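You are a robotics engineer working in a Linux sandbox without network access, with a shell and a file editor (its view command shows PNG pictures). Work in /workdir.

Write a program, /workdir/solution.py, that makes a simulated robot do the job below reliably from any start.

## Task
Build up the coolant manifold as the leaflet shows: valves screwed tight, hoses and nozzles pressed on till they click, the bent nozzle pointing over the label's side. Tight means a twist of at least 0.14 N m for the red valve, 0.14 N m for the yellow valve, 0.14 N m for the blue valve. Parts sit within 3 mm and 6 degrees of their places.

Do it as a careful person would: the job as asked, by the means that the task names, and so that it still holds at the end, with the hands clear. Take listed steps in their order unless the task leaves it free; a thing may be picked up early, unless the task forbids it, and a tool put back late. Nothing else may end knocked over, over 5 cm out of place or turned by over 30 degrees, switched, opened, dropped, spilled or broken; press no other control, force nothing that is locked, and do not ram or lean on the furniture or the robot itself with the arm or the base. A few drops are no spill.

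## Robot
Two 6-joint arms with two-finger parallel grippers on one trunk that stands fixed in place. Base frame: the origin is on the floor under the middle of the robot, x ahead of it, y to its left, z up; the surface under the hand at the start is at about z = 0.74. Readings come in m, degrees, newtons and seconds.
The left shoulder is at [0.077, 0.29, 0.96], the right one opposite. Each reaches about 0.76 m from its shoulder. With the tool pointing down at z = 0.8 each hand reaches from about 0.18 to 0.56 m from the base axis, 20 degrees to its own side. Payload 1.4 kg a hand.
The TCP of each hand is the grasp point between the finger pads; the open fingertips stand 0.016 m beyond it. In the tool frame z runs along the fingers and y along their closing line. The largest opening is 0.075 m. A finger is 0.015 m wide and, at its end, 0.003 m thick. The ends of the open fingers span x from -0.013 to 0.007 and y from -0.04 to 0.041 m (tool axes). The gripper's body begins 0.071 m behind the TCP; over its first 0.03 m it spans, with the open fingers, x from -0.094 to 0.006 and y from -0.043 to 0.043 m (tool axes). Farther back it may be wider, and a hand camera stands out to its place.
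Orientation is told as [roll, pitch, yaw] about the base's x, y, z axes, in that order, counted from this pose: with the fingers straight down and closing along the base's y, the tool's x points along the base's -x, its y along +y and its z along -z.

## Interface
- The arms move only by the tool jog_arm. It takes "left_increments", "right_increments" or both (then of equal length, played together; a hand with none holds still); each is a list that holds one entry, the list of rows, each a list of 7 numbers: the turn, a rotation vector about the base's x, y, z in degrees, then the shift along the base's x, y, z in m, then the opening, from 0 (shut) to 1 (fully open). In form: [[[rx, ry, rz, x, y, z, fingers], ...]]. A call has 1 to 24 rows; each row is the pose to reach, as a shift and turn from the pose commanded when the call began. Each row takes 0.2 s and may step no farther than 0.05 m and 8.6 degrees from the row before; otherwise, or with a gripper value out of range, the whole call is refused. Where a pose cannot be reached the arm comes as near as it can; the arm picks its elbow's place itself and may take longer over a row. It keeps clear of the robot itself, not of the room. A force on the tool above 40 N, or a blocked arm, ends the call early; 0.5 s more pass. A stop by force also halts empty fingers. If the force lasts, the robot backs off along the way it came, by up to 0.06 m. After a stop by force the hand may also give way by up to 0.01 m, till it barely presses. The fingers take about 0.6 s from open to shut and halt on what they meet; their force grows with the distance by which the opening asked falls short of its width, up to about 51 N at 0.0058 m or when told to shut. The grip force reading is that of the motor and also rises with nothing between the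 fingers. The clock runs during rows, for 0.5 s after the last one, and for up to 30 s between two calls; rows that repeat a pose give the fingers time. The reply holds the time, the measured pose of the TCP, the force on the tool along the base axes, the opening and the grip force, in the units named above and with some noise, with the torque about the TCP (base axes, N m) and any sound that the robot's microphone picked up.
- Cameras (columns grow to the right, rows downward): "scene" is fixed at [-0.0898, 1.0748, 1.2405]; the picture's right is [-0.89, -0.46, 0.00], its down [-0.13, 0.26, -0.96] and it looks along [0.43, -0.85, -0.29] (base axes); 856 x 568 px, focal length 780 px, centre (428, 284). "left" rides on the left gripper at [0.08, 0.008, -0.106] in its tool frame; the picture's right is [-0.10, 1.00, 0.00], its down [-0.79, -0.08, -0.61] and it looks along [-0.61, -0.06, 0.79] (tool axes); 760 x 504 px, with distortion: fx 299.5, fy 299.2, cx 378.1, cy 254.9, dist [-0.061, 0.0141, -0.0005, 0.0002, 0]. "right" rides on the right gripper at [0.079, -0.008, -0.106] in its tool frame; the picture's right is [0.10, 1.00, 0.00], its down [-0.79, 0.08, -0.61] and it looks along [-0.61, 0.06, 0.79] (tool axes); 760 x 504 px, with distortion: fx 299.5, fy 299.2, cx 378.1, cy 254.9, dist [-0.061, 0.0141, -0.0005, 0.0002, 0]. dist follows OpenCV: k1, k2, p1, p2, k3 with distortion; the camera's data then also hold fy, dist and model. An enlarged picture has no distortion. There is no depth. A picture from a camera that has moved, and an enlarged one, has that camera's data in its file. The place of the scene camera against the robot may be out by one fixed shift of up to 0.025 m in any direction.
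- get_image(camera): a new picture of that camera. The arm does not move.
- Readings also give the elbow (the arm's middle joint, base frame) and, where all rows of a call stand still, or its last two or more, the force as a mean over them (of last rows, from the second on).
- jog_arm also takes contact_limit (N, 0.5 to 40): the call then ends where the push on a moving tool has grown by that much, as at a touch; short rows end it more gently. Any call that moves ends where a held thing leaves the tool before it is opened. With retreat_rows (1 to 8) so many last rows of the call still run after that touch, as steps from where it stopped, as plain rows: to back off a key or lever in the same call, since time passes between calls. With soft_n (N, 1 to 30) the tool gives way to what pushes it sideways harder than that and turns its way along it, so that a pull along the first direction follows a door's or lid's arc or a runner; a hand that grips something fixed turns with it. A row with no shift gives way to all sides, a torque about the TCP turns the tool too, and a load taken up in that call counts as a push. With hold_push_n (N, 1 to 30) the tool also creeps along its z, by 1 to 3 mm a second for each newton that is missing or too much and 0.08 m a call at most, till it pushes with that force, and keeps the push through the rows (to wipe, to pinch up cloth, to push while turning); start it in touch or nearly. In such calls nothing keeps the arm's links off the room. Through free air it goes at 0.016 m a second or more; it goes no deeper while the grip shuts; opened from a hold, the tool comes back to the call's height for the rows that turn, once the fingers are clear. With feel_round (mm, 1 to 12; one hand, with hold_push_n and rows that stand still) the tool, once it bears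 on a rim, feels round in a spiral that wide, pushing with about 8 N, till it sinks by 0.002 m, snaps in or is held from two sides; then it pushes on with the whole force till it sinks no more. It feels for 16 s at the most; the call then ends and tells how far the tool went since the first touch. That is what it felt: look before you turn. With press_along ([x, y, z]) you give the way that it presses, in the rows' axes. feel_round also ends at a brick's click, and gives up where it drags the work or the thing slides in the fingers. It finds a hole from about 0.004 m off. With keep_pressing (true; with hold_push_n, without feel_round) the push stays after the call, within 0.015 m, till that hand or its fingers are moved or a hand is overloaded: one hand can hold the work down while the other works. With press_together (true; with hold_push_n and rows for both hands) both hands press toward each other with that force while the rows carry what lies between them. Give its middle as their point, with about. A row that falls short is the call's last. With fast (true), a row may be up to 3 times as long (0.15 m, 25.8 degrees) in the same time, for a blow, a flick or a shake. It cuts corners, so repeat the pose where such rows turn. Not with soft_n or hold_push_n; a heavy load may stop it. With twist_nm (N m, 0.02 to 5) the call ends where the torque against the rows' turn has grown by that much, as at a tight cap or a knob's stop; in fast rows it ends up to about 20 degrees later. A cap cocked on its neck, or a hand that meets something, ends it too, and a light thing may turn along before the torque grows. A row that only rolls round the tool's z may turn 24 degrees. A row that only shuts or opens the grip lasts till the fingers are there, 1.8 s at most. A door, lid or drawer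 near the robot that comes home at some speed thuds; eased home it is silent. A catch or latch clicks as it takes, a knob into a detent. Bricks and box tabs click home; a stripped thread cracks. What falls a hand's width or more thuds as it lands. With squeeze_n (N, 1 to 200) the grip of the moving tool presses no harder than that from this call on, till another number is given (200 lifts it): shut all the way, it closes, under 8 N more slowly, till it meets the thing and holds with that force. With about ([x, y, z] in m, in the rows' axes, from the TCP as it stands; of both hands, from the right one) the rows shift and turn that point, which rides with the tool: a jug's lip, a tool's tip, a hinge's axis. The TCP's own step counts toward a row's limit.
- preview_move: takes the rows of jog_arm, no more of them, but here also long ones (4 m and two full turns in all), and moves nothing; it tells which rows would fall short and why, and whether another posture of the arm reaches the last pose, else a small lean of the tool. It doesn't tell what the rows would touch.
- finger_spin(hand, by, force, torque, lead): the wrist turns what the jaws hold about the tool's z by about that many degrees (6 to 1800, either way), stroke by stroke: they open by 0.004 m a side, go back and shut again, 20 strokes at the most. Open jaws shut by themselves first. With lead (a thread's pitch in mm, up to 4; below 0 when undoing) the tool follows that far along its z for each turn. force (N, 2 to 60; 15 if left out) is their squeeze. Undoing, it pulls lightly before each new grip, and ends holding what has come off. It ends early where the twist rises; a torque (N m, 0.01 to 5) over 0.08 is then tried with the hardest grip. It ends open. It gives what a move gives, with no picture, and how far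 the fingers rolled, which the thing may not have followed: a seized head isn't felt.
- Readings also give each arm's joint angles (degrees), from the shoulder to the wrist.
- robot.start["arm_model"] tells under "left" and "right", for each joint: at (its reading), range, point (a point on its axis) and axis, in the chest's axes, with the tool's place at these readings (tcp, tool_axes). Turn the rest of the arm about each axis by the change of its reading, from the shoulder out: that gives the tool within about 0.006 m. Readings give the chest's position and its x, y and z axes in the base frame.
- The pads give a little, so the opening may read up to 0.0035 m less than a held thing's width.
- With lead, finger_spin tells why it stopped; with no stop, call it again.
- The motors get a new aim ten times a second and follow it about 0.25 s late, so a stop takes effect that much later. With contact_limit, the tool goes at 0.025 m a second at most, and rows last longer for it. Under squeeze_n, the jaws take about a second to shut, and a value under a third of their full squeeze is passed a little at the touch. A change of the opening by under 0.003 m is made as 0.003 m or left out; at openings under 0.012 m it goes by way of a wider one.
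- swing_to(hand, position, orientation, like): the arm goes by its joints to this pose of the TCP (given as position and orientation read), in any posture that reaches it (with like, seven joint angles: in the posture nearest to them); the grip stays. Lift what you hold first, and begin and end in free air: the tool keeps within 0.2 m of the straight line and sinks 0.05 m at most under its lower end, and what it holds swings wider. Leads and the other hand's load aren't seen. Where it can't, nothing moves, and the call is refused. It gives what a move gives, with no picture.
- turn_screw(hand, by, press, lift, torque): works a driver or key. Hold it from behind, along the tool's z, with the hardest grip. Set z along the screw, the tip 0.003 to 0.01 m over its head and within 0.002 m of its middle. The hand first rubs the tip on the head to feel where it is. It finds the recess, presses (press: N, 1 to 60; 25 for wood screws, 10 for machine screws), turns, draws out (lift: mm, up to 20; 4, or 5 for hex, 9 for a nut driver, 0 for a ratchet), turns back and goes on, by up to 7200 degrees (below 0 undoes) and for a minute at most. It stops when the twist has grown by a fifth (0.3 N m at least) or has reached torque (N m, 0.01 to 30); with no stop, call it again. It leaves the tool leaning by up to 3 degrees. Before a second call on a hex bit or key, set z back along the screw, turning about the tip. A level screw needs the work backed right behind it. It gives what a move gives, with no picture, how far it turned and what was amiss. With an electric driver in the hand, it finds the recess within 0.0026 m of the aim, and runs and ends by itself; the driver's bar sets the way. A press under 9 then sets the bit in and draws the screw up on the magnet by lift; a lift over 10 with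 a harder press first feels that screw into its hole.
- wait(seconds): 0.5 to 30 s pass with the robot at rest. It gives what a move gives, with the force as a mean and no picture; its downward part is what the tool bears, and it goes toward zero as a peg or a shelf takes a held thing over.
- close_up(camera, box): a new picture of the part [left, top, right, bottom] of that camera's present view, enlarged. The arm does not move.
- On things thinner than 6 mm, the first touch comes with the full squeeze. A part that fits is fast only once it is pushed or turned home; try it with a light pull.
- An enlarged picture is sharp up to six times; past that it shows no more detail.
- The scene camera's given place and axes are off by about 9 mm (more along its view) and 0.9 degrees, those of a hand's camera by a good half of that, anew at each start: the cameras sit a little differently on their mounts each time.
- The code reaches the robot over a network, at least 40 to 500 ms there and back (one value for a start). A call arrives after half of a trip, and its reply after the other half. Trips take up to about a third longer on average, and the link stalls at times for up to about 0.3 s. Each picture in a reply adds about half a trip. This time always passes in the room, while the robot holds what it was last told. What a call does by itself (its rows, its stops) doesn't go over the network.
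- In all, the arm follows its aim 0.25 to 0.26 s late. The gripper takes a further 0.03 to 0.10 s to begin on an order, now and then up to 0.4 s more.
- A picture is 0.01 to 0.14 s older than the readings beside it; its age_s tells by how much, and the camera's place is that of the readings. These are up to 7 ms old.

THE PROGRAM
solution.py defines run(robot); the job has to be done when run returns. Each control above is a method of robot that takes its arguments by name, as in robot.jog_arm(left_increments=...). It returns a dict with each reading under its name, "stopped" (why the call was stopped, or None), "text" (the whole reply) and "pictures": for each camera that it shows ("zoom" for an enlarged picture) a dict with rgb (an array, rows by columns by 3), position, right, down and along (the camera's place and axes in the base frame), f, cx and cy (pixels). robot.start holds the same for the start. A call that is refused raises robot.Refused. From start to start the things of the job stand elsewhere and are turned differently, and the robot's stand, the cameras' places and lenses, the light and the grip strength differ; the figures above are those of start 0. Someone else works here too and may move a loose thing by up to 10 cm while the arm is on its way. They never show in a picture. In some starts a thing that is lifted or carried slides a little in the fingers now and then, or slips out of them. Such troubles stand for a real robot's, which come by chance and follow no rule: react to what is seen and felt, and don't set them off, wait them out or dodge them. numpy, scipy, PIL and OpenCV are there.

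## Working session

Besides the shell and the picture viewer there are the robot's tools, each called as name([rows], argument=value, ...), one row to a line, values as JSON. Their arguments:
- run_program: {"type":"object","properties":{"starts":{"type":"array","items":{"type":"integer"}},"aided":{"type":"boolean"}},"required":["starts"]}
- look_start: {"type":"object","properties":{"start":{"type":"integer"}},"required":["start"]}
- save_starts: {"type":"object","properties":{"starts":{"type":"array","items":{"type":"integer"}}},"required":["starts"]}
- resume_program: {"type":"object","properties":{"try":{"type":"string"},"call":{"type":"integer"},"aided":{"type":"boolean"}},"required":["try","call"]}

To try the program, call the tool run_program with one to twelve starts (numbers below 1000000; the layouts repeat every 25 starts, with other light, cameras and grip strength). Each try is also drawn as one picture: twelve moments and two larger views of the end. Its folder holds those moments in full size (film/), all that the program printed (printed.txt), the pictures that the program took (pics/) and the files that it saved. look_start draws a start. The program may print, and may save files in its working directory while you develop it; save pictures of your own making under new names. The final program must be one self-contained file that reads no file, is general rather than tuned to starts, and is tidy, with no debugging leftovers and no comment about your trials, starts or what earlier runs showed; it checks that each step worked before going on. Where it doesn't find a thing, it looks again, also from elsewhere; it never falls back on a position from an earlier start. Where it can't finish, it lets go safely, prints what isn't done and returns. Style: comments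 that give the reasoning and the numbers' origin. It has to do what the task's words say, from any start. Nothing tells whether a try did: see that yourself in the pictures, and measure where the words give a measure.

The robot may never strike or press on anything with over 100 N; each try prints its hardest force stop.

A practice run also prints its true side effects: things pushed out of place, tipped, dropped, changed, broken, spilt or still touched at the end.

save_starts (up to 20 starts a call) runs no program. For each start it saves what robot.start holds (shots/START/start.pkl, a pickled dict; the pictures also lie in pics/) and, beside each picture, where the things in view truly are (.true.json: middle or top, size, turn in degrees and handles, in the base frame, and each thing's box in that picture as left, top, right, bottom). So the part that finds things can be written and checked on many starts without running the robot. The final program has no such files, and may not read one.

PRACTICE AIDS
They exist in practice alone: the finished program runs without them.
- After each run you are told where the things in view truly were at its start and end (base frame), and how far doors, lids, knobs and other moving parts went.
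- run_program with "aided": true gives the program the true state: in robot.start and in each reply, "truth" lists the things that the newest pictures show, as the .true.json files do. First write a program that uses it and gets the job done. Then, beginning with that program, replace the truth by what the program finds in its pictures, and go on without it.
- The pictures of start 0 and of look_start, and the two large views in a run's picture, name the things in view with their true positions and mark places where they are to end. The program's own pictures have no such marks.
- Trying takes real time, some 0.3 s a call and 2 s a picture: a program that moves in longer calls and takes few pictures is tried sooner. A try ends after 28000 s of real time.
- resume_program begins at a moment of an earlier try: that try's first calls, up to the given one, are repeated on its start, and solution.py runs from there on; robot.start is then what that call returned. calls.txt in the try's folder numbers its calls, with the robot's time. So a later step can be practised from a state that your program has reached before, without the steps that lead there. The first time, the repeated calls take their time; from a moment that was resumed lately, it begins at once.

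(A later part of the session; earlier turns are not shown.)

```bash
cd /workdir/dev; cat job.py; cat world.py
```

```text
from plan import *
#BEGIN
RING_POINTS = np.vstack([points for points, _ in RINGS])


class Trouble(Exception):
    """A step did not work; the job goes on from what is then seen and felt."""


class Eyes:
    """Moving the arms about the bench, and measuring with their cameras."""

    def __init__(self, robot):
        self.latest = dict(robot.start)
        self.arms = []
        self.arms += [Arm(robot, hand, self.latest, self.arms) for hand in SIDE]
        self.calibration = Calibration(self.arms)
        self.world = World(self.calibration)
        self.last_seen, self.lost = {}, set(KINDS)

    def route(self, arm, q):
        balls = [padded(hand_balls(gap)) for gap in {arm.gap, arm.gap if arm.load else arm.opening * 0.075}]
        return self.world.route(arm, q, np.vstack(balls + ([balls_of(arm.load, arm.hold)] if arm.load else [])))

    def park(self, arm):
        home = PARK * [SIDE[arm.hand], 1, 1, 1, 1, 1]
        if np.abs(arm.q - home).max() > 12:
            arm.follow(self.route(arm, home) if self.calibration.place is not None else [home])

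    def travel(self, arm, q, hold=2):
        """Go to these joint angles round all that is known to be in the way, with the other arm parked."""
        self.park(self.arms[arm is self.arms[0]])
        for limit in (1.5, 2.5, 5):
            arm.follow(self.route(arm, q), hold=hold)
            self.check_load(arm)
            if np.abs(arm.q - q).max() < limit:
                return
            note('travel missed', arm.q - q)
            arm.anchored = False
        raise Trouble('the %s arm does not get through' % arm.hand)

    def check_load(self, arm):
        if arm.load and arm.gap < 0.003:
            kind, arm.load = arm.load, None
            self.last_seen[kind] = arm.tool[:3, 3]
            self.lose(kind, 'is not in the fingers')

    def lose(self, kind, how):
        """The part has to be sought; till it is found, its old place still counts as taken."""
        self.lost.add(kind)
        raise Trouble('the %s %s' % (kind.name, how))

    def calibrate(self, arm):
        """Five enlarged pictures of the rings, from postures as unlike each other as can be."""
        rng, n = np.random.default_rng(0), 4000
        R = (turned(UP, rng.uniform(-80, 80, n)) @ turned([1.0, 0, 0], rng.uniform(-35, 35, n))
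             @ turned([0, -1.0, 0], rng.uniform(-10, 60, n)) @ DOWN)
        camera = self.world.manifold[:3, 3] + 0.035 * UP - (R @ unit([-0.25, 0, 1])) * rng.uniform(0.24, 0.34, (n, 1))
        T = pose(R, camera - R @ arm.mount[:3, 3])
        q, margin = arm.ik(T)
        q = q[(margin > 12) & (q[:, 2] > 45) & (T[:, 2, 3] > 0.93) & (camera[:, 2] > 0.92) & (T[:, 0, 3] > 0.27)]
        used = [sighting[0] for sighting in self.calibration.sightings[arm]] + [arm.q]
        for _ in range(5):
            used.append(q[np.linalg.norm(q[:, None] - np.array(used), axis=2).min(1).argmax()])
        for q in sorted(used[-5:], key=lambda q: q[5]):
            arm.follow([q], hold=3)
            view = arm.look(apply(self.world.manifold, RING_POINTS), 0.03 if len(self.calibration.sightings[arm]) < 3 else 0.015)
            rings = find_rings(view)
            if rings:
                self.calibration.add(view, *rings)

    def survey(self):
        """Each arm looks over its half of the bench and measures its own errors; then the parts and all else are mapped."""
        views = []
        self.park(self.arms[0])
        for arm in self.arms:
            self.park(self.arms[arm is self.arms[0]])
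            own = []
            for T in viewpoints(arm):
                arm.follow([ik(arm.hand, T)[0]], hold=3)
                own.append(arm.look())
                rings = find_rings(own[-1])
                if rings:
                    self.calibration.add(own[-1], *rings)
            arm.tips = find_tips(own)
            if self.calibration.place is None:
                raise Trouble('the manifold was not found')
            self.calibrate(arm)
            views += own
        self.take_stock(views)

    def fixed_mask(self, view, pixels=2):
        return grown(silhouette(view, self.world.fixed_body(), inv(view.camera) @ self.world.manifold), pixels)

    def note_place(self, kind, T):
        """Enter where a part is: standing on its seat, or loose."""
        world, own = self.world, inv(self.world.manifold) @ T
        for places in (world.loose, world.placed):
            places.pop(kind, None)
        if np.linalg.norm(own[:3, 3] - resting(kind)[:3, 3]) < 0.009 and own[2, 2] > 0.9:
            world.placed[kind] = resting(kind, turn_of(own))
        else:
            world.loose[kind] = T
        self.last_seen[kind] = apply(T, kind.middle)
        self.lost.discard(kind)

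    def take_stock(self, views):
        for kind, seen in find_parts([(view, view.hidden | self.fixed_mask(view)) for view in views], KINDS).items():
            self.note_place(kind, seen.pose)
        for view in views:
            known = self.fixed_mask(view, 0)
            for kind, T in self.world.loose.items():
                known |= silhouette(view, kind.body, inv(view.camera) @ T)
            self.world.clutter.add(view, grown(known, 3) | grown(view.hidden, 3))

    def search(self, kind):
        """Look for a part that is not where it was, first near that place and then all over the bench."""
        spot, views = self.last_seen.setdefault(kind, self.world.manifold[:3, 3]), []
        alike = [other for other in KINDS if other.colour == kind.colour and other not in self.world.built]
        seats = {kind: [self.world.manifold @ resting(kind, turn) for turn in range(0, 1 if kind.round else 360, 30)]}
        for arm in sorted(self.arms, key=lambda arm: -SIDE[arm.hand] * spot[1]):
            arm.opening = 1.0
            poses = [shifted(T, 0.03 * UP) for T in viewpoints(arm)]
            for T in sorted(poses, key=lambda T: -unit(apply(inv(T @ arm.mount), spot)) @ unit([0, -0.25, 1])):
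                self.travel(arm, arm.ik(T)[0], hold=3)
                view = arm.look()
                views.append((view, view.hidden | self.fixed_mask(view)))
                show('search', view, [], views[-1][1])
                seen = find_parts(views, alike, seats).get(kind) if len(views) > 1 else None
                if seen and seen.good and all(np.linalg.norm(apply(T, other.middle) - seen.middle) > 0.018 or len(views) > 8
                                              for other, T in self.world.loose.items() if other not in self.lost):
                    note('found', kind.name, 1000 * seen.middle, 1000 * (seen.middle - spot), np.round([seen.cover, seen.edges, seen.support], 2))
                    self.note_place(kind, seen.pose)
                    return self.world.clutter.forget(apply(seen.pose, kind.points))
        raise Trouble('the %s is nowhere to be seen' % kind.name)

    def sight(self, arm, kind):
        """Measure a loose part in an enlarged picture of where it should be."""
        T = self.world.loose[kind]
        view = arm.look(apply(T, kind.points), 0.018)
        hidden = view.hidden | self.fixed_mask(view)
        middle = apply(inv(view.camera) @ T, kind.middle)
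        X = Patch(view, middle, hidden).slide(kind, T, 10)[1]
        seen = refine(kind, view, X, hidden, degrees=[4, 4, 10], metres=[0.005, 0.005, 0.0025], first=5)
        if min(seen.cover, seen.edges) < 0.7:
            note('doubt', np.round([seen.cover, seen.edges, seen.visible], 2))
            others = identify(view, view.project(middle), [kind], hidden) + [refine(kind, view, seen.X, hidden, degrees=12, first=5)]
            seen = max([seen] + others, key=lambda seen: seen.merit)
        show('sight', view, [(kind.body, seen.X)], hidden)
        note('sight', kind.name, seen.good, np.round([seen.cover, seen.edges, seen.visible], 2), np.round(1000 * (seen.middle - apply(T, kind.middle)), 1), 'tilt', round(np.degrees(np.arccos(seen.pose[2, 2]))), 'z', round(1000 * seen.middle[2], 1))
        if not seen.good:
            self.lose(kind, 'is not where it was')
        self.note_place(kind, seen.pose)

    def feel(self, arm, view, hidden=0, again=False):
        """Measure how the part sits in the fingers, which hold its axis in the plane midway between them. The first
        picture, over the plain bench, is the surest; later ones only follow a slide or a turn between the pads."""
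        kind, H = arm.load, arm.hold
        if not again:
            H = pose(Rotation.align_vectors([H[:3, 2] * [1, 0, 1]], [H[:3, 2]])[0].as_matrix() @ H[:3, :3], H[:3, 3] * [1, 0, 1])
        across, pad, zero = H[1, :3], apply(inv(H), [PAD, 0, 0.004]), np.zeros(3)
        depth = np.cross(across, UP)
        # Its freedoms, per degree and mm: a turn between the pads, about its axis and out of their plane; three shifts.
        ways = np.array([np.radians(np.r_[axis, np.cross(pad, axis)]) for axis in (across, UP, depth)]
                        + [np.r_[zero, axis] / 1000 for axis in (UP, depth, across)])
        wide, narrow = np.array([[5, 6, 1, 3, 3, 0.7], [1.5, 0.5, 0.03, 2, 0.15, 0.02]]) * [1, 0.01 if kind.round else 1, 1, 1, 1, 1]
        hidden = silhouette(view, gripper(view.gap, 0.5), inv(arm.mount)) | hidden
        best = None
        for swing, slide, sigma in [(0, 0, narrow)] * again + [(*start, wide) for start in ((0, 0), (-12, 0), (12, 0), (0, -6), (0, 6), (-25, 0), (25, 0))]:
            X = nudge(inv(arm.mount) @ H, swing * ways[0] + slide * ways[3])
            tried = fit([(view, hidden)], kind.body, X, (ways.T * sigma ** 2) @ ways, reaches(view, X, 4, 3))
            best = tried if best is None or tried[2] > best[2] + (0.2 if again else 0.08) else best
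            if best[2] > (0.6 if again else 0.8):
                break
        X, covariance, share = best
        show('held', view, [(kind.body, X)], hidden)
        note('held', kind.name, round(share, 2), np.round(np.linalg.solve(ways.T, departure(H, arm.mount @ X)), 1), 'gap', arm.gap)
        if share > 0.45:
            arm.hold = arm.mount @ X
        elif not again:
            raise Trouble('the %s sits oddly in the fingers' % kind.name)

    def locate(self, view, M, kind, hidden):
        """The manifold's pose as this picture shows it round the part's seat, starting from M."""
        centre = seat_of(kind)
        X = inv(view.camera) @ M @ centre
        body = placed([piece for piece in self.world.fixed_body() if piece[1]], inv(centre))
        start = Patch(view, X[:3, 3], hidden).match(body, X, 6)[1]
        tries = [fit([(view, hidden)], body, first, spread(0.8, 0.003), reaches(view, X, 3), X) for first in (X, start)]
        X1, covariance, share = max(tries, key=lambda tried: tried[2])
        show('seat', view, [(body, X1)], hidden)
        note('  seat', round(share, 2), np.round(1000 * departure(X, X1), 1), np.round(1000 * np.sqrt(np.diag(covariance))[3:], 1))
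        return view.camera @ X1 @ inv(centre) if share > 0.4 else M

    def aim(self, arm, M, apart=True):
        """One enlarged picture of the held part and of what it goes onto, so that the arm's errors cancel between them."""
        kind = arm.load
        target = apply(M @ seat_of(kind), lathe([(-25, 16), (10, 16)], 8))
        view = arm.look(np.vstack([target, apply(arm.tool @ arm.hold, kind.points)]), 0.008)
        if apart:
            self.feel(arm, view, grown(silhouette(view, self.world.fixed_body(), inv(view.camera) @ M), 5), again=True)
        return self.locate(view, M, kind, grown(view.hidden | silhouette(view, kind.body, inv(arm.mount) @ arm.hold), 3))

    def gauge(self, arm, kind, M):
        """Measure a part that stands on its seat, not yet fast; returns the manifold's pose as this arm sees it."""
        guess = self.world.placed[kind]
        view = arm.look(np.vstack([apply(M @ guess, kind.points), apply(M @ guess, lathe([(-20, 16)], 8))]), 0.008)
        whole = placed([piece for piece in self.world.fixed_body() if piece[1]], inv(guess)) + kind.body
        X = inv(view.camera) @ M @ guess
        X = Patch(view, X[:3, 3], view.hidden).match(whole, X, 6)[1]
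        M = self.locate(view, view.camera @ X @ inv(guess), kind, grown(view.hidden | silhouette(view, kind.body, X), 5))
        X = inv(view.camera) @ M @ guess
        prior = spread([3, 3, 0.01 if kind.round else 12], [0.0015, 0.0015, 0.003])
        starts = [pose(p=dz * UP) for dz in (0, -0.002, 0.002)] if kind.round else about_z([0, -20, 20])
        X, _, share = max((fit([(view, view.hidden)], kind.body, X @ start, prior, reaches(view, X, 3)) for start in starts), key=lambda tried: tried[2])
        cover = Patch(view, X[:3, 3], view.hidden).judge(kind.body, X)[1]
        show('gauge', view, [(kind.body, X)], view.hidden)
        if share < 0.4 or cover < 0.3:
            note('gauge failed', share, cover)
            self.lose(kind, 'no longer stands on its seat')
        # Distances along the line of sight are the least sure, so the part is moved along it onto the seat's axis.
        T, eye = inv(M) @ view.camera @ X, apply(inv(M), view.camera[:3, 3])
        sight, off = apply(T, kind.middle) - eye, T[:3, 3] - seat_of(kind)[:3, 3]
        T = self.world.placed[kind] = shifted(T, -sight * (off[:2] @ sight[:2]) / (sight[:2] @ sight[:2] + 0.02 ** 2))
        note('gauge', np.round([share, cover], 2), np.round(1000 * off, 1), np.round(1000 * (T[:3, 3] - seat_of(kind)[:3, 3]), 1), 'tilt', round(np.degrees(np.arccos(min(1, T[2, 2]))), 1), 'turn', round(turn_of(T), 1))
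        return M


def reaches(view, X, *first):
    """How far (pixels) to seek edges in each round of a fit: these millimetres first, then ever less."""
    return [max(3, round(mm * view.f[0] / X[2, 3] / 1000)) for mm in (*first, 2, 1.2, 0.7, 0.4, 0)]


def turn_of(T):
    return np.degrees(np.arctan2(T[1, 0], T[0, 0]))


def viewpoints(arm):
    side = SIDE[arm.hand]
    return [tool_pose(np.multiply(p, [1, side, 1]), heading * side, lean) for p, heading, lean in SURVEY]
from parts import *
#BEGIN
def solid(x, y, z, radius=0.0):
    """A box (ranges in mm) whose sides are grown by radius; with no extent in x and y it is a cylinder."""
    low, high = np.array([x, y, z], float).T / 1000
    return pose(p=(low + high) / 2), (high - low) / 2, radius / 1000


def cylinder(z0, z1, radius, y=0.0):
    return solid((0, 0), (y, y), (z0, z1), radius)


def solids_of(kind, T):
    length = kind.length * 1000
    own = {'valve': [cylinder(9, 23, 13.9), cylinder(23, 49, 12.2), cylinder(0, 61, 7)],
           'hose': [cylinder(0, length - 16, 11), cylinder(0, length, 7)],
           'nozzle': [cylinder(0, 17, 11), cylinder(0, length, 6.5)]}[kind.family]
    if not kind.round:
        own.append(solid((0, 0), (-13, 13), (27, 43), 3) if kind.colour == 'yellow' else solid((-18, 0), (0, 0), (25, 34), 4))
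    return [(T @ frame, half, radius) for frame, half, radius in own]


MANIFOLD_SOLIDS = ([solid((-19.5, 19.5), (-105, 105), (-20, BLOCK_TOP)), solid((-23.5, 23.5), (-129, 129), (-20, 3)),
                    solid((-15, 15), (-123, 123), (-20, 6)), solid((-8, 8), (-113, -105), (-20, 22))]
                   + [cylinder(0, RING_TOP, RING_RADIUS, port[1] * 1000) for port in PORTS.values()])
STAND = solid((-300, 165), (-500, 500), (0, 900))


def distance_to(solids, P):
    nearest = np.full(P.shape[:-1], 1.0)
    for frame, half, radius in solids:
        d = np.abs((P - frame[:3, 3]) @ frame[:3, :3]) - half
        across = np.hypot(np.maximum(d[..., 0], 0), np.maximum(d[..., 1], 0)) + np.minimum(np.maximum(d[..., 0], d[..., 1]), 0) - radius
        nearest = np.minimum(nearest, np.hypot(np.maximum(across, 0), np.maximum(d[..., 2], 0)) + np.minimum(np.maximum(across, d[..., 2]), 0))
    return nearest


def hand_balls(gap):
    """The hand as balls (x, y, z, radius) in the tool frame; the fingers' balls are points on their faces."""
    balls = []
    for back in (0, 7, 15, 24, 35, 50, 70, 87):
        edge, thick = np.interp(back, [0, 35, 70], [-11, -42, -94]), 3.5 + 0.2 * back + 0.0015 * back ** 2
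        for x in np.linspace(6, edge, 3 + back // 15):
            balls += [(x, side * (gap * 500 + out), 16 - back, 0) for side in (-1, 1) for out in (0, thick)]
    balls += [(x, y, -86, 18) for x in (-80, -44, -8) for y in (-30, 0, 30)]
    balls += [(-44, 0, -125, 42), (-44, 0, -175, 42), (20, 0, -122, 13), (50, 0, -118, 13), (85, 0, -112, 21)]
    return np.array(balls) / 1000


def wrist_balls(hand, T):
    """The wrist as balls in the base frame, for tool poses T: its tilt motor stands 88 mm out from the hand's axis."""
    centre = T[..., :3, 3] + T[..., :3, :3] @ WRIST_IN_TOOL
    across = unit(np.cross(UP, centre - [0.06, 0.3 * SIDE[hand], 0]))
    out = unit(np.cross(T[..., :3, 2], across))
    back = np.cross(out, across)
    places = [centre + a * out + b * back for a, b in ((0.042, 0), (0.068, 0), (0.02, 0.07))]
    return np.stack(places, -2), np.array([0.042, 0.042, 0.054])


class Clutter:
    """A height map of all that stands on the bench and is neither the manifold nor a part."""
    CELL, CORNER, SHAPE = 0.0025, np.array([0.15, -0.7]), (320, 560)
    LEVELS = np.r_[0.016, 0.024, np.arange(0.035, 0.3, 0.03)]

    def __init__(self):
        self.grid = self.CORNER + self.CELL * np.stack(np.indices(self.SHAPE), -1)
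        self.votes = np.zeros(self.SHAPE + (4,), np.float32)
        self.distances = None

    def add(self, view, known, weight=1.0):
        """A cell is taken where the picture shows no bench both at its foot and 10 mm over it."""
        C = view.camera
        bench = np.maximum(view.map('bench'), known)
        level = np.median(view.smooth[::4, ::4, 1][view.map('bench')[::4, ::4] > 0.5].tolist() or [120])
        paper = view.map('wood') < 0.5
        paper = (paper & (view.smooth.min(2) > 1.15 * level)).astype(np.float32)
        free, usable = 0, 1
        for height in (0.001, 0.011):
            P = apply(inv(C), np.concatenate([self.grid, np.full(self.SHAPE + (1,), TABLE + height)], -1))
            uv = view.project(P)
            inside = view.inside(uv, 2) & (P[..., 2] > 0.55 * np.linalg.norm(P, axis=-1))
            free = np.maximum(free, inside * (sample(view.map('bench'), uv) > 0.5))
            usable = usable * inside * (sample(known, uv) == 0)
        usable = np.maximum(usable, free)
        steep = weight * usable * ((C[2, 3] - TABLE) / np.linalg.norm(P, axis=-1)) ** 4
        taken = 1 - free
        self.votes += np.stack([2 * free, taken, taken * sample(view.map('wood'), uv), taken * sample(paper, uv)], -1) * steep[..., None]
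        self.distances = None

    def forget(self, points):
        """Clear the cells under a part that was taken for clutter before it was found."""
        mask = np.zeros(self.SHAPE, np.uint8)
        draw(mask, ((points[:, :2] - self.CORNER) / self.CELL)[:, ::-1])
        self.votes[(grown(mask, 4) > 0) & (self.votes[..., 2] < 0.5 * self.votes[..., 1])] = 0
        self.distances = None

    def heights(self):
        free, taken, wood, paper = np.moveaxis(self.votes, -1, 0)
        solid_ = cv2.morphologyEx((taken > free).astype(np.uint8), cv2.MORPH_OPEN, np.ones((3, 3), np.uint8))
        share = lambda votes: cv2.blur(votes * solid_, (9, 9)) / (cv2.blur(taken * solid_, (9, 9)) + 1e-9)
        heights = np.where(share(wood) > 0.3, 0.016, 0.035) * solid_
        heights[cv2.distanceTransform(solid_, cv2.DIST_L2, 5) * self.CELL > 0.022] += 0.008
        sheet = cv2.morphologyEx((solid_ * share(paper) > 0.3).astype(np.uint8), cv2.MORPH_OPEN, np.ones((9, 9), np.uint8))
        sheet[self.grid[..., 0] < 0.5] = 0
        behind = np.maximum.accumulate(grown(sheet, 4) & grown(solid_, 0), 0)
        return np.maximum(heights, np.minimum(1.4 * self.CELL * behind.cumsum(0), 0.29))

    def distance(self, P):
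        if self.distances is None:
            heights = self.heights()
            self.distances = np.stack([cv2.distanceTransform((heights <= below).astype(np.uint8), cv2.DIST_L2, 5)
                                       for below in np.r_[0, self.LEVELS[:-1] + 1e-4]], -1) * self.CELL - self.CELL
        i, j = np.moveaxis(np.clip(np.round((P[..., :2] - self.CORNER) / self.CELL), 0, np.array(self.SHAPE) - 1).astype(int), -1, 0)
        across, over = np.minimum(self.distances[i, j], 1), (P[..., 2:] - TABLE - self.LEVELS).astype(np.float32)
        return np.where((across > 0) & (over > 0), np.hypot(across, over), np.maximum(across, over)).min(-1)


class World:
    def __init__(self, calibration):
        self.calibration, self.clutter = calibration, Clutter()
        self.loose, self.placed, self.built = {}, {}, {}

    @property
    def manifold(self):
        return self.calibration.manifold

    def supposing(self, loose=(), built=()):
        """The same world with some parts put elsewhere or fitted."""
        other = copy.copy(self)
        other.built = {**self.built, **dict(built)}
        other.loose = {kind: T for kind, T in {**self.loose, **dict(loose)}.items() if kind not in other.built}
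        return other

    def fixed_body(self):
        return MANIFOLD + [piece for kind, T in self.built.items() for piece in placed(kind.body, T)]

    def solids(self, without=()):
        M = self.manifold
        things = [(kind, M @ T) for kind, T in {**self.built, **self.placed}.items()] + list(self.loose.items())
        return ([STAND] + [(M @ frame, half, radius) for frame, half, radius in MANIFOLD_SOLIDS]
                + [piece for kind, T in things if kind not in without for piece in solids_of(kind, T)])

    def distance(self, P, without=()):
        """From points to the nearest thing on the bench, or 0.06 where nothing is nearer than that."""
        nearest = np.minimum(self.clutter.distance(P), 0.11)
        flat, out = P.reshape(-1, 3), nearest.reshape(-1)
        for piece in self.solids(without):
            reach = np.abs(piece[0][:3, :3]) @ (piece[1] + [piece[2], piece[2], 0]) + 0.08
            near = np.nonzero((np.abs(flat - piece[0][:3, 3]) < reach).all(1))[0]
            out[near] = np.minimum(out[near], distance_to([piece], flat[near]))
        return nearest

    def clearance(self, arm, T, balls, without=(), floor=True):
        """The least room round the wrist and these balls of the hand, for each tool pose."""
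        wrist, radii = wrist_balls(arm.hand, T)
        P = np.concatenate([apply(T, balls[:, :3]), wrist], -2)
        nearest = self.distance(P, without)
        return ((np.minimum(nearest, P[..., 2] - TABLE) if floor else nearest) - np.r_[balls[:, 3], radii]).min(-1)

    def route(self, arm, goal, balls, without=()):
        """Joint waypoints to the goal that keep 30 mm from everything, except as they leave and arrive."""
        start, lift = arm.q, np.array([0, -1.0, 0, 0, 0, 0])
        high = np.array([0, -10, 95, 20, 0, 0])
        routes = [[goal]] + [[(start + goal) / 2 + angle * lift, goal] for angle in (8, 16, 26)]
        routes += [[start + a * lift, goal + b * lift, goal] for a, b in ((8, 8), (4, 18), (18, 4), (18, 18), (30, 30), (45, 45))]
        for keep in ([1, 0, 0, 0, 1, 1], [1, 0, 0, 1, 1, 1], [1, 0.5, 0.5, 0.5, 1, 1]):
            routes.append([high + keep * (start - high), high + keep * (goal - high), goal])
        best = None
        for route in routes:
            T = arm.fk(subdivide(arm.hand, [start] + route, 0.015, 6))
            room = self.clearance(arm, T, balls, without)
            gone = np.r_[0, np.cumsum(np.linalg.norm(np.diff(T[:, :3, 3], axis=0), axis=1))]
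            needed = np.minimum(0.03, np.minimum(0.7 * room[0] + 0.15 * gone, 0.7 * room[-1] + 0.15 * (gone[-1] - gone)))
            spare = (room - needed)[1:-1].min(initial=1.0)
            if best is None or spare > best[0]:
                best = spare, route
            if spare >= 0:
                break
        return best[1]
```

```bash
cd /workdir/dev; cat plan.py; cat shapes.py kin.py
```

```text
from world import *
#BEGIN
THREAD, SOCKET, PITCH = 0.009, 0.0122, 0.0015
COLUMNS = [list(column) for column in zip(VALVES, HOSES, NOZZLES)]
PAD = -0.003
TIP_CORNERS = np.array([[x, side, 0.016] for x in (-0.011, 0.006) for side in (-1, 1)])
HOLDS = {'valve': (40, 17), 'hose': (20.5, 36.5, 8, 52.5, 68.5), 'nozzle': (8.5,)}


def column_of(kind):
    return next(column for column in COLUMNS if kind in column)


def seat_of(kind):
    """Where the part belongs, in the manifold's frame."""
    column = column_of(kind)
    below = column[:column.index(kind)]
    return pose(p=PORTS[column[0].colour] + (sum(part.length - SOCKET for part in below) - THREAD) * UP)


def resting(kind, turn=0.0):
    """Where the part stands before it is fast: a valve 5 mm higher, on its thread; a socket 1 mm."""
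    return shifted(seat_of(kind) @ about_z(turn), (0.005 if kind.family == 'valve' else 0.001) * UP)


def grid(*ranges):
    return [axis.ravel().astype(float) for axis in np.meshgrid(*ranges, indexing='ij')]


def turned(axis, degrees):
    return rot(np.multiply.outer(degrees, axis))


def about_z(degrees):
    return pose(turned(UP, degrees))


def grasp(heading, lean, height, depth=0.005, across=PAD):
    """The tool's pose in a part's frame when the axis, at this height, lies this deep between the pads."""
    R = turned(UP, heading) @ turned([0, -1.0, 0], lean) @ DOWN
    return pose(R, np.multiply.outer(height, UP) - R @ [across, 0, depth])


def balls_of(kind, H):
    """A part at H in the tool frame, as balls along its axis."""
    z = np.linspace(0.009, kind.length - 0.007, 6)
    radius = np.interp(z / kind.length, [0, 0.6, 1], [0.014 if kind.family == 'valve' else 0.011, 0.012, 0.008 if kind.round else 0.018])
    return np.c_[apply(H, np.outer(z, UP)), radius]


def padded(balls, extra=0.006):
    """The body of the hand and the camera get a wider berth than the fingers, whose place is better known."""
    return balls + np.outer(ramp(-balls[:, 2], 0.0, 0.09) * extra, [0, 0, 0, 1])


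def lowest_corner(tool, gap):
    """The height of the fingertips' lowest corner, with the pads this far apart (the tips are 3.3 mm thick)."""
    half = np.broadcast_to(gap / 2 + 0.0033, tool.shape[:-2])
    corners = TIP_CORNERS * np.stack([np.ones_like(half), half, np.ones_like(half)], -1)[..., None, :]
    return tool[..., 2, 3] + np.einsum('...ij,...j->...i', corners, tool[..., 2, :3]).min(-1)


def way_in(tool):
    """The way to come in between the fingers: as near to the vertical as the plane midway between them allows."""
    closing = tool[..., :3, 1]
    return unit(UP - closing * closing[..., 2:])


def way_out(tool):
    """The way to take open fingers off a standing part: upward and back along themselves."""
    return unit(UP - tool[..., :3, 2])


def pinches(kind, G):
    """Whether a finger would meet the fan's blade or the bent nozzle's spout before it meets the socket."""
    if kind.round:
        return np.zeros(len(G), bool)
    points = ([[x, s * y, z] for x in (-3, 3) for s in (-1, 1) for y, z in ((11.5, 32), (13.5, 36), (16, 40), (15.6, 43))]
              if kind.colour == 'yellow' else [[-x, y, z] for x in (12, 17, 21.7) for y in (-4, 4) for z in (26, 33)])
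    P = apply(inv(G), np.array(points) / 1000) * 1000
    covered = (P[..., 2] < 17) & (P[..., 0] < 7) & (P[..., 0] > -12 - (16 - P[..., 2]) * 83 / 87)
    return (covered & (np.abs(P[..., 1]) > 10.7)).any(1)


class Choice:
    """A grasp G (the tool in the part's frame) by an arm; the fingers come in at gap and stop at width."""

    def __init__(self, cost, arm, G, gap, width):
        self.cost, self.arm, self.G, self.gap, self.width = cost, arm, G, gap, width


def cheapest(choices):
    return min((choice for choice in choices if choice), key=lambda choice: choice.cost, default=None)


class Grasps:
    """Ways to take a part at pose T. The fingers close across its axis or, on a short lying part, end to end."""

    def __init__(self, kind, T):
        self.kind, self.T = kind, T
        down = -T[2, :3]
        foot = apply(T, kind.points)[:, 2].min()
        self.floor = TABLE if foot > TABLE + 0.005 else 0.3 * TABLE + 0.7 * foot
        heights = [h / 1000 for h in HOLDS[kind.family] if h < kind.length * 1000 - 15]
        below = np.degrees(np.arctan2(down[1], down[0]))
        if abs(down[2]) < 0.7:
            tilt, flip, lean, height = grid(np.arange(-42, 43, 6), (0, 1), np.arange(45, 156, 5), heights)
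            heading, lean = below + tilt + 180 * flip, lean * (1 - 2 * flip)
        else:
            heading, lean, height = grid(np.arange(0, 360, 10), np.arange(-20, 71, 5), heights)
        G = grasp(heading, lean, height, 0.004)
        width = np.where((kind.family == 'valve') & (height < 0.024), 0.0278, 0.022)
        if abs(down[2]) < 0.7 and kind.length < 0.065:
            roll, skew, slope, flip = grid(np.arange(-50, 51, 5), (-10, 0, 10), (-10, 0, 10), (-90, 90))
            R = turned(UP, below + roll) @ rot([0, -90, 0]) @ DOWN @ turned(UP, flip + skew) @ turned([1.0, 0, 0], slope)
            G = np.concatenate([G, pose(R, kind.middle - R @ [0.0, 0, 0.004])])
            width, lean, height = (np.r_[old, np.full(len(R), new)] for old, new in ((width, kind.length), (lean, np.nan), (height, kind.length / 2)))
        # Back off along the fingers till their tips, once shut, just clear the bench.
        tool = T @ G
        back = np.maximum(0, (self.floor + 0.0008 - lowest_corner(tool, width)) / np.maximum(-tool[:, 2, 2], 0.05))
        G[:, :3, 3] -= G[:, :3, 2] * back[:, None]
        sine, cosine = np.abs(np.sin(np.radians(lean))), np.abs(np.cos(np.radians(lean)))
        overlap = np.where(np.isnan(lean), 0.014 - back, (0.012 - back) * sine + 0.008 * cosine)
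        keep = (overlap > 0.001) & (tool[:, 2, 2] < -0.3) & (np.isnan(lean) | ~pinches(kind, G))
        self.G, self.lean, self.height, self.width = G[keep], lean[keep], height[keep], width[keep]
        slant = np.degrees(np.arcsin(np.abs(tool[keep, 2, 1]))) * (abs(down[2]) < 0.7)
        self.cost = 0.008 * slant ** 2 + 8 * ramp(overlap[keep], 0.007, 0.001) ** 2 + 8 * np.isnan(self.lean)

    def best(self, world, arm, extra=0.0, without=()):
        """The cheapest of these grasps for this arm, or None. Cost: each term is some 10 where it gets risky."""
        tool = self.T @ self.G
        margin = np.minimum(arm.ik(tool)[1], arm.ik(shifted(tool, 0.045 * UP))[1])
        cost = np.where(margin > 1.5, self.cost + extra + 12 * ramp(margin, 14, 1.5) ** 2, np.inf)
        order, best = np.argsort(cost)[:np.isfinite(cost).sum()], None
        for batch in np.array_split(order, 1 + len(order) // 60):
            if not len(batch) or best and cost[batch[0]] > best.cost:
                break
            for width, (play, penalty) in itertools.product(set(self.width[batch]), ((0.014, 0.0), (0.008, 4.0))):
                pick, gap = batch[self.width[batch] == width], min(0.075, width + play)
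                balls, way = padded(hand_balls(gap)), way_in(tool[pick])
                sunk = np.maximum(0, self.floor - lowest_corner(tool[pick], gap))
                at = shifted(tool[pick], way * (sunk / way[:, 2])[:, None])
                room = np.minimum(*(world.clearance(arm, P, balls, [self.kind, *without], floor=False) for P in (at, shifted(at, 0.02 * way))))
                low = (apply(at, balls[:, :3])[..., 2] - balls[:, 3] - self.floor).min(-1)
                total = np.where((room > 0) & (low > -0.002), cost[pick] + penalty + 15 * ramp(room, 0.007, 0.0) ** 2, np.inf)
                if np.isfinite(total.min()):
                    best = cheapest([best, Choice(total.min(), arm, self.G[pick[total.argmin()]], gap, width)])
        return best


def fitting(world, arm, kind, G):
    """For parts held by the grasps G: the cost of this arm's best way to put them on their seat, and their turn then."""
    seat = world.manifold @ seat_of(kind)
    turns = np.arange(0, 360, 10.0)
    tool = (seat @ about_z(turns))[None] @ G[:, None]
    q, margin = arm.ik(np.stack([tool, shifted(tool, 0.04 * UP)]))
    margin = margin.min(0)
    cost = np.where(margin > 3, 12 * ramp(margin, 18, 3) ** 2 + 0.05 * np.abs(q[0, ..., 4]) + 0.02 * np.abs(q[0, ..., 5]), np.inf)
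    if not kind.round:
        cost += 0.02 * np.abs(off_turn(kind, turns))
    ok = np.isfinite(cost)
    room = world.clearance(arm, tool[ok], padded(hand_balls(0.036)), column_of(kind))
    cost[ok] += np.where(room > 0.002, 15 * ramp(room, 0.015, 0.002) ** 2, np.inf)
    return cost.min(1), turns[cost.argmin(1)]


def off_turn(kind, turn):
    """How far a nozzle is turned from where it should point; the fan looks the same after half a turn."""
    period = 180 if kind.colour == 'yellow' else 360
    return (turn + period / 2) % period - period / 2


LEANS = np.arange(15, 86, 5.0)


def lean_costs(world, arm, kind, height):
    """The cost of fitting, for each of LEANS. Small leans press best; beyond 85 degrees the camera meets the bench."""
    return fitting(world, arm, kind, grasp(0 * LEANS, LEANS, height + 0 * LEANS))[0] + 0.15 * np.abs(LEANS - 45)


def unlike(tool, near):
    return 0.0 if near is None else 0.15 * np.linalg.norm(rotvec(tool[:, :3, :3] @ near[:3, :3].T), axis=1)


def plan_any(world, arms, kind, near=None):
    """The safest way to take the part at all."""
    grasps = Grasps(kind, world.loose[kind])
    extra = 60 * np.abs(grasps.height - 0.45 * kind.length) + unlike(grasps.T @ grasps.G, near)
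    return cheapest(grasps.best(world, arm, extra) for arm in arms)


def plan_direct(world, arms, kind, near=None):
    """The best way to take the part so that the same hand can fit it, with its camera on the socket's side."""
    grasps, choices = Grasps(kind, world.loose[kind]), []
    for arm in arms:
        extra = np.full(len(grasps.G), np.inf)
        for height in set(grasps.height[grasps.lean > 0]):
            if kind.family != 'valve' or height > 0.024:
                costs = lean_costs(world, arm, kind, height) + 150 * abs(height - HOLDS[kind.family][0] / 1000)
                for lean, cost in zip(LEANS, costs):
                    extra[(grasps.lean == lean) & (grasps.height == height)] = cost
        choices.append(grasps.best(world, arm, extra + grasps.cost + unlike(grasps.T @ grasps.G, near)))
    return cheapest(choices)


def plan_laying(world, arms, arm, kind, H):
    """Where to lay a part that this arm holds at H, so that it can then be taken for fitting: its pose, or None."""
    x, y, heading = grid(np.arange(0.27, 0.44, 0.03), np.arange(-0.32, 0.33, 0.04), np.arange(0, 360, 15))
    lying = pose(turned(UP, heading) @ rot([0, kind.tilt, 0]), np.c_[x, y, np.full_like(x, TABLE + 0.011)]) @ pose(p=-kind.middle)
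    height, later = HOLDS[kind.family][0] / 1000, np.full(len(x), 60.0)
    for other in arms:
        for lean, cost in zip(LEANS, lean_costs(world, other, kind, height)):
            if lean > kind.tilt - 42 and np.isfinite(cost):
                tool = lying @ grasp(0, lean, height)
                margin = np.minimum(other.ik(tool)[1], other.ik(shifted(tool, 0.045 * UP))[1])
                later = np.minimum(later, cost + 40 * ramp(margin, 25, 0) ** 2)
    room = world.distance(apply(lying, np.outer(np.linspace(0, kind.length, 4), UP)), [kind]).min(1)
    ports = np.linalg.norm(lying[:, None, :2, 3] - apply(world.manifold, list(PORTS.values()))[:, :2], axis=2).min(1)
    later += np.where(room > 0.025, 15 * ramp(room, 0.07, 0.025) + 8 * ramp(ports, 0.18, 0.1), np.inf)
    later += 10 * np.linalg.norm(lying[:, :2, 3] - arm.tool[:2, 3], axis=1)
    # Of the rolls about its axis, those that leave the fingers level and upright; a nozzle rocks back from 30 degrees.
    rolls = np.arange(0, 360, 15.0)
    rests = np.array(kind.rolls if kind.colour == 'blue' else (0, 180))
    rock = 0 * rolls if kind.round else np.abs((rolls[:, None] - rests + 180) % 360 - 180).min(1)
    T = lying[:, None] @ about_z(rolls)
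    tool = T @ inv(H)
    drop = np.maximum(TABLE - apply(T[0], kind.points)[..., 2].min(1), TABLE - lowest_corner(tool[0], arm.gap + 0.008))
    fall = apply(T[0], kind.points)[..., 2].min(1) + drop - TABLE
    T, tool = shifted(T, np.outer(drop, UP)), shifted(tool, np.outer(drop, UP))
    margin = np.minimum(arm.ik(tool)[1], arm.ik(shifted(tool, 0.045 * UP))[1])
    cost = later[:, None] + 0.01 * rock ** 2 + 1500 * fall + 20 * (1 + tool[..., 2, 2]) + 12 * ramp(margin, 14, 3) ** 2
    cost[(margin < 3) | (tool[..., 2, 2] > -0.5)] = np.inf
    order = np.argsort(cost, axis=None)[:min(600, np.isfinite(cost).sum())]
    T, tool, cost = T.reshape(-1, 4, 4)[order], tool.reshape(-1, 4, 4)[order], cost.ravel()[order]
    clear = world.clearance(arm, tool, padded(hand_balls(min(0.075, arm.gap + 0.02))), [kind], floor=False) > 0.008
    for candidate in T[clear][:40:4]:
        if plan_direct(world.supposing(loose={kind: candidate}), arms, kind):
            return candidate
    return T[clear][0] if clear.any() else None


def sweeps(world, arm, kind, height, gap):
    """The unbroken ranges of heading through which this arm can turn about a standing part: (lean, headings, joints)."""
    leans, headings = np.arange(5, 61, 5.0), np.arange(-180, 181, 5.0)
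    lean, heading = grid(leans, headings)
    tool = world.manifold @ seat_of(kind) @ grasp(heading, lean, height + 0 * lean)
    q, margin = arm.ik(tool)
    ok = (margin > 7) & (np.abs(q[:, 4]) < 60)
    ok[ok] = world.clearance(arm, tool[ok], padded(hand_balls(gap)), column_of(kind)) > 0.004
    for lean, row, joints in zip(leans, ok.reshape(len(leans), -1), q.reshape(len(leans), -1, 6)):
        for first, end in np.flatnonzero(np.diff(np.r_[0, row, 0])).reshape(-1, 2):
            yield lean, headings[first:end], joints[first:end]


VALVE_HOLD, VALVE_GAP, TOP_GAP, WIDE_GAP, TIGHT = 0.040, 0.042, 0.040, 0.052, 0.2


def plan_screwing(world, arms, kind, near):
    """The arm, lean and end headings of the longest stroke; the arm that is there already gets 25 degrees' credit."""
    plans = [(headings[-1] - headings[0] - 0.8 * lean + 25 * (arm is near), arm, lean, headings[-1], headings[0])
             for arm in arms for lean, headings, _ in sweeps(world, arm, kind, VALVE_HOLD, VALVE_GAP) if len(headings) > 6]
    return max(plans, key=lambda plan: plan[0])[1:] if plans else None


def plan_pressing(world, arms, kind, turn, near):
    """A grasp from above on a part that stands at this turn, from which it can be turned right (or nearer to that) and
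    pressed hard: the arm, lean, heading, and the least and the greatest heading that it may be turned to."""
    height, plans = top_hold(kind), []
    needed = 0.0 if kind.round else -off_turn(kind, turn)
    for arm in arms:
        for lean, headings, q in sweeps(world, arm, kind, height, TOP_GAP):
            ends = np.clip(headings + needed, headings[0], headings[-1])
            per_newton, give = yielding(q, np.zeros((len(q), 3)))
            tool = arm.fk(q)
            way = np.minimum(*(world.clearance(arm, shifted(tool, far * way_out(tool)), padded(hand_balls(gap)), column_of(kind))
                               for far, gap in ((0.025, TOP_GAP), (0.055, WIDE_GAP))))
            way = 20 * ramp(way, 0.01, -0.005) ** 2 + 20 * ramp(arm.ik(shifted(tool, 0.055 * way_out(tool)))[1], 5, -5)
            pressed = q + 26 * per_newton
            room = np.minimum(pressed - LIMITS[:, 0], LIMITS[:, 1] - pressed).min(1)
            cost = way + np.interp(ends, headings, way + 2 * give + 10 * ramp(room, 4, -8) + 0.05 * np.abs(q[:, 4]) + 0.01 * np.abs(q[:, 5]))
            cost += 0.3 * np.abs(ends - headings - needed) + 15 * (np.abs(ends - headings - needed) > 0.5) + 6 * (arm is not near)
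            cost += 0.02 * np.abs(q - arm.q).max(1) + 4 * ramp(np.minimum(ends - headings[0], headings[-1] - ends), 15, 0)
            for error in (-8, 8):
                cost[pinches(kind, grasp(headings - turn + error, lean + 0 * headings, height + 0 * headings, 0.007))] = np.inf
            plans.append((cost.min(), arm, lean, headings[cost.argmin()], headings[0], headings[-1]))
    best = min(plans, key=lambda plan: plan[0], default=[np.inf])
    return best[1:] if np.isfinite(best[0]) else None


def top_hold(kind):
    return 0.010 if kind.family == 'nozzle' else 0.0365
from vis import *
#BEGIN
COLOURS = ('red', 'yellow', 'blue')
PORT_SPACING, RING_RADIUS, BLOCK_TOP, RING_TOP = 75.0, 15.8, 28.0, 39.7
PORTS = {colour: np.array([0, k * PORT_SPACING, RING_TOP]) / 1000 for colour, k in zip(COLOURS, (1, 0, -1))}
RINGS = [(lathe([(BLOCK_TOP, RING_RADIUS), (RING_TOP - 1, RING_RADIUS), (RING_TOP, RING_RADIUS - 1)])
          + port * [1, 1, 0], colour) for colour, port in PORTS.items()]


def ball(top):
    return lathe([(top - 12, 5), (top - 9.5, 6.5), (top - 7, 7), (top - 5, 7), (top - 2.5, 6.2), (top - 1, 5.27), (top, 3.9)])


def valve(colour):
    return [(lathe([(0, 4.9), (2.5, 4.9)]), 'brass'), (lathe([(2.5, 5.7), (9, 5.7)]), None),
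            (lathe([(9, 13), (10, 13.9), (22, 13.9), (23, 13)]), 'brass'),
            (lathe([(23, 11), (47, 11), (49, 9)]), colour), (lathe([(31.3, 12.4), (38.5, 12.4)]), colour),
            (ball(61), colour)]


def hose(links):
    body = [(lathe([(0, 10.2), (0.7, 11), (12, 11), (16.3, 6.4)]), 'grey')]
    body += [(lathe([(z, 10.4), (z + 1, 11), (z + 7.8, 11), (z + 15.8, 6.7)]), 'grey') for z in 16 * np.arange(1, links + 1)]
    return body + [(ball(27.5 + 16 * links), 'grey')]


def nozzle(colour):
    body = [lathe([(0, 10.3), (0.7, 11), (12.1, 11)]), lathe([(12.1, 10.45), (15, 10.45), (20.8, 6.8)])]
    if colour == 'red':
        body += [lathe([(20.8, 6.8), (44.5, 2.85)])]
    elif colour == 'yellow':
        body += [np.vstack([block([-3, 3], [-5, 5], [20]), block([-3, 3], [-16, 16], [39.5]), block([-2.5, 2.5], [-15.6, 15.6], [42.5])])]
    else:
        body += [lathe([(20.8, 6.8), (35, 6.8), (37.5, 3.8)]),
                 apply(pose(rot([0, -90, 0]), [0, 0, 0.0292]), lathe([(3, 5.5), (21.5, 3.3)]))]
    return [(points, colour) for points in body]


def finger(side, gap, grow=0.0):
    """One finger in the tool frame: a triangular plate, flat inside, thickening toward its root."""
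    inner = gap * 500 - grow
    return np.vstack([block([x0 - grow, 6 + grow], [side * inner, side * (inner + thick + 2 * grow)], [z])
                      for x0, thick, z in ((-6, 3, 16 + grow), (-94, 30, -71))])


def gripper(gap, grow=0.0):
    return [(finger(side, gap, grow), None) for side in (-1, 1)] + [(block([-94, 8], [-50, 50], [-100, -66]), None)]
import numpy as np, cv2, pickle, time, itertools, copy
from scipy.spatial.transform import Rotation

UP = np.array([0.0, 0.0, 1.0])
TABLE = 0.74
SIDE = {'left': 1.0, 'right': -1.0}
DOWN = np.diag([-1.0, 1.0, -1.0])

def unit(v):
    v = np.asarray(v, float)
    return v / np.linalg.norm(v, axis=-1, keepdims=True)

def rot(vector_deg):
    return Rotation.from_rotvec(vector_deg, degrees=True).as_matrix()

def rotvec(R):
    return Rotation.from_matrix(R).as_rotvec(degrees=True)

def pose(R=None, p=None):
    R = np.eye(3) if R is None else np.asarray(R)
    p = np.zeros(3) if p is None else np.asarray(p)
    T = np.zeros(np.broadcast_shapes(R.shape[:-2], p.shape[:-1]) + (4, 4))
    T[..., :3, :3], T[..., :3, 3], T[..., 3, 3] = R, p, 1.0
    return T

inv = np.linalg.inv

def apply(T, P):
    return np.asarray(P) @ np.swapaxes(T[..., :3, :3], -1, -2) + (T[..., None, :3, 3] if T.ndim > 2 else T[:3, 3])

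def shifted(T, d):
    T = T.copy(); T[..., :3, 3] += d
    return T

UPPER, FORE, FORE_BEND, WRIST = 0.264, 0.2522, 13.76, 0.074
WRIST_IN_TOOL = np.array([-0.044, 0.0, -0.1663])
LIMITS = np.array([[-148, 148], [-88, 118], [13.76, 175], [-88, 81], [-88, 88], [-118, 118]], float)

def fk(hand, q):
    q = np.asarray(q, float)
    a = np.radians(q)
    zero = np.zeros(q.shape[:-1])
    er = np.stack([np.cos(a[..., 0]), np.sin(a[..., 0]), zero], -1)
    et = np.cross(UP, er)
    def ray(t): return np.sin(t)[..., None] * er + np.cos(t)[..., None] * UP
    pitch = a[..., 1] + a[..., 2] + a[..., 3]
    shoulder = np.array([0.06, 0.3 * SIDE[hand], 0.96]) + 0.02 * er
    elbow = shoulder + UPPER * ray(a[..., 1])
    wrist = elbow + FORE * ray(a[..., 1] + a[..., 2] - np.radians(FORE_BEND))
    R = np.stack([ray(pitch + np.pi / 2), et, ray(pitch)], -1)
    R = R @ Rotation.from_euler('XZ', a[..., 4:6].reshape(-1, 2)).as_matrix().reshape(R.shape)
    return pose(R, wrist + WRIST * ray(pitch) - R @ WRIST_IN_TOOL), elbow, wrist

def ik(hand, T):
    R = T[..., :3, :3]
    w = T[..., :3, 3] + R @ WRIST_IN_TOOL - [0.06, 0.3 * SIDE[hand], 0.96]
    q1 = np.arctan2(w[..., 1], w[..., 0])
    er = np.stack([np.cos(q1), np.sin(q1), 0 * q1], -1)
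    z = R[..., :, 2]
    q5 = np.arcsin(np.clip(-(z * np.cross(UP, er)).sum(-1), -1, 1))
    pitch = np.arctan2((z * er).sum(-1), z[..., 2]) % (2 * np.pi)
    n5 = np.cos(pitch)[..., None] * er - np.sin(pitch)[..., None] * UP
    q6 = np.arctan2(-(R[..., :, 1] * n5).sum(-1), (R[..., :, 0] * n5).sum(-1))
    r = np.hypot(w[..., 0], w[..., 1]) - 0.02 - WRIST * np.sin(pitch)
    h = w[..., 2] - WRIST * np.cos(pitch)
    span = np.hypot(r, h)
    bend = np.arccos(np.clip((span ** 2 - UPPER ** 2 - FORE ** 2) / (2 * UPPER * FORE), -1, 1))
    q2 = np.arctan2(r, h) - np.arctan2(FORE * np.sin(bend), UPPER + FORE * np.cos(bend))
    q3 = bend + np.radians(FORE_BEND)
    q = np.degrees(np.stack([q1, q2, q3, pitch - q2 - q3, q5, q6], -1))
    room = np.minimum(q - LIMITS[:, 0], LIMITS[:, 1] - q)
    room[..., 2] = np.minimum(LIMITS[2, 1] - q[..., 2], (UPPER + FORE - span) * 500)
    return q, room.min(-1)

def read_pose(reply, hand):
    R = Rotation.from_euler('xyz', reply[hand + '_orientation'], degrees=True).as_matrix() @ DOWN
    return pose(R, reply[hand + '_position'])

def read_joints(reply, hand):
    a = np.array(reply[hand + '_joint angles'], float)
    s = -SIDE[hand]
    return np.array([s * a[0], a[1], a[3], a[4], s * (a[5] - 90), s * a[6]])

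def tool_pose(p, heading=0.0, lean=0.0, side=0.0):
    return pose(rot([0, 0, heading]) @ rot([side, 0, 0]) @ rot([0, -lean, 0]) @ DOWN, p)
```

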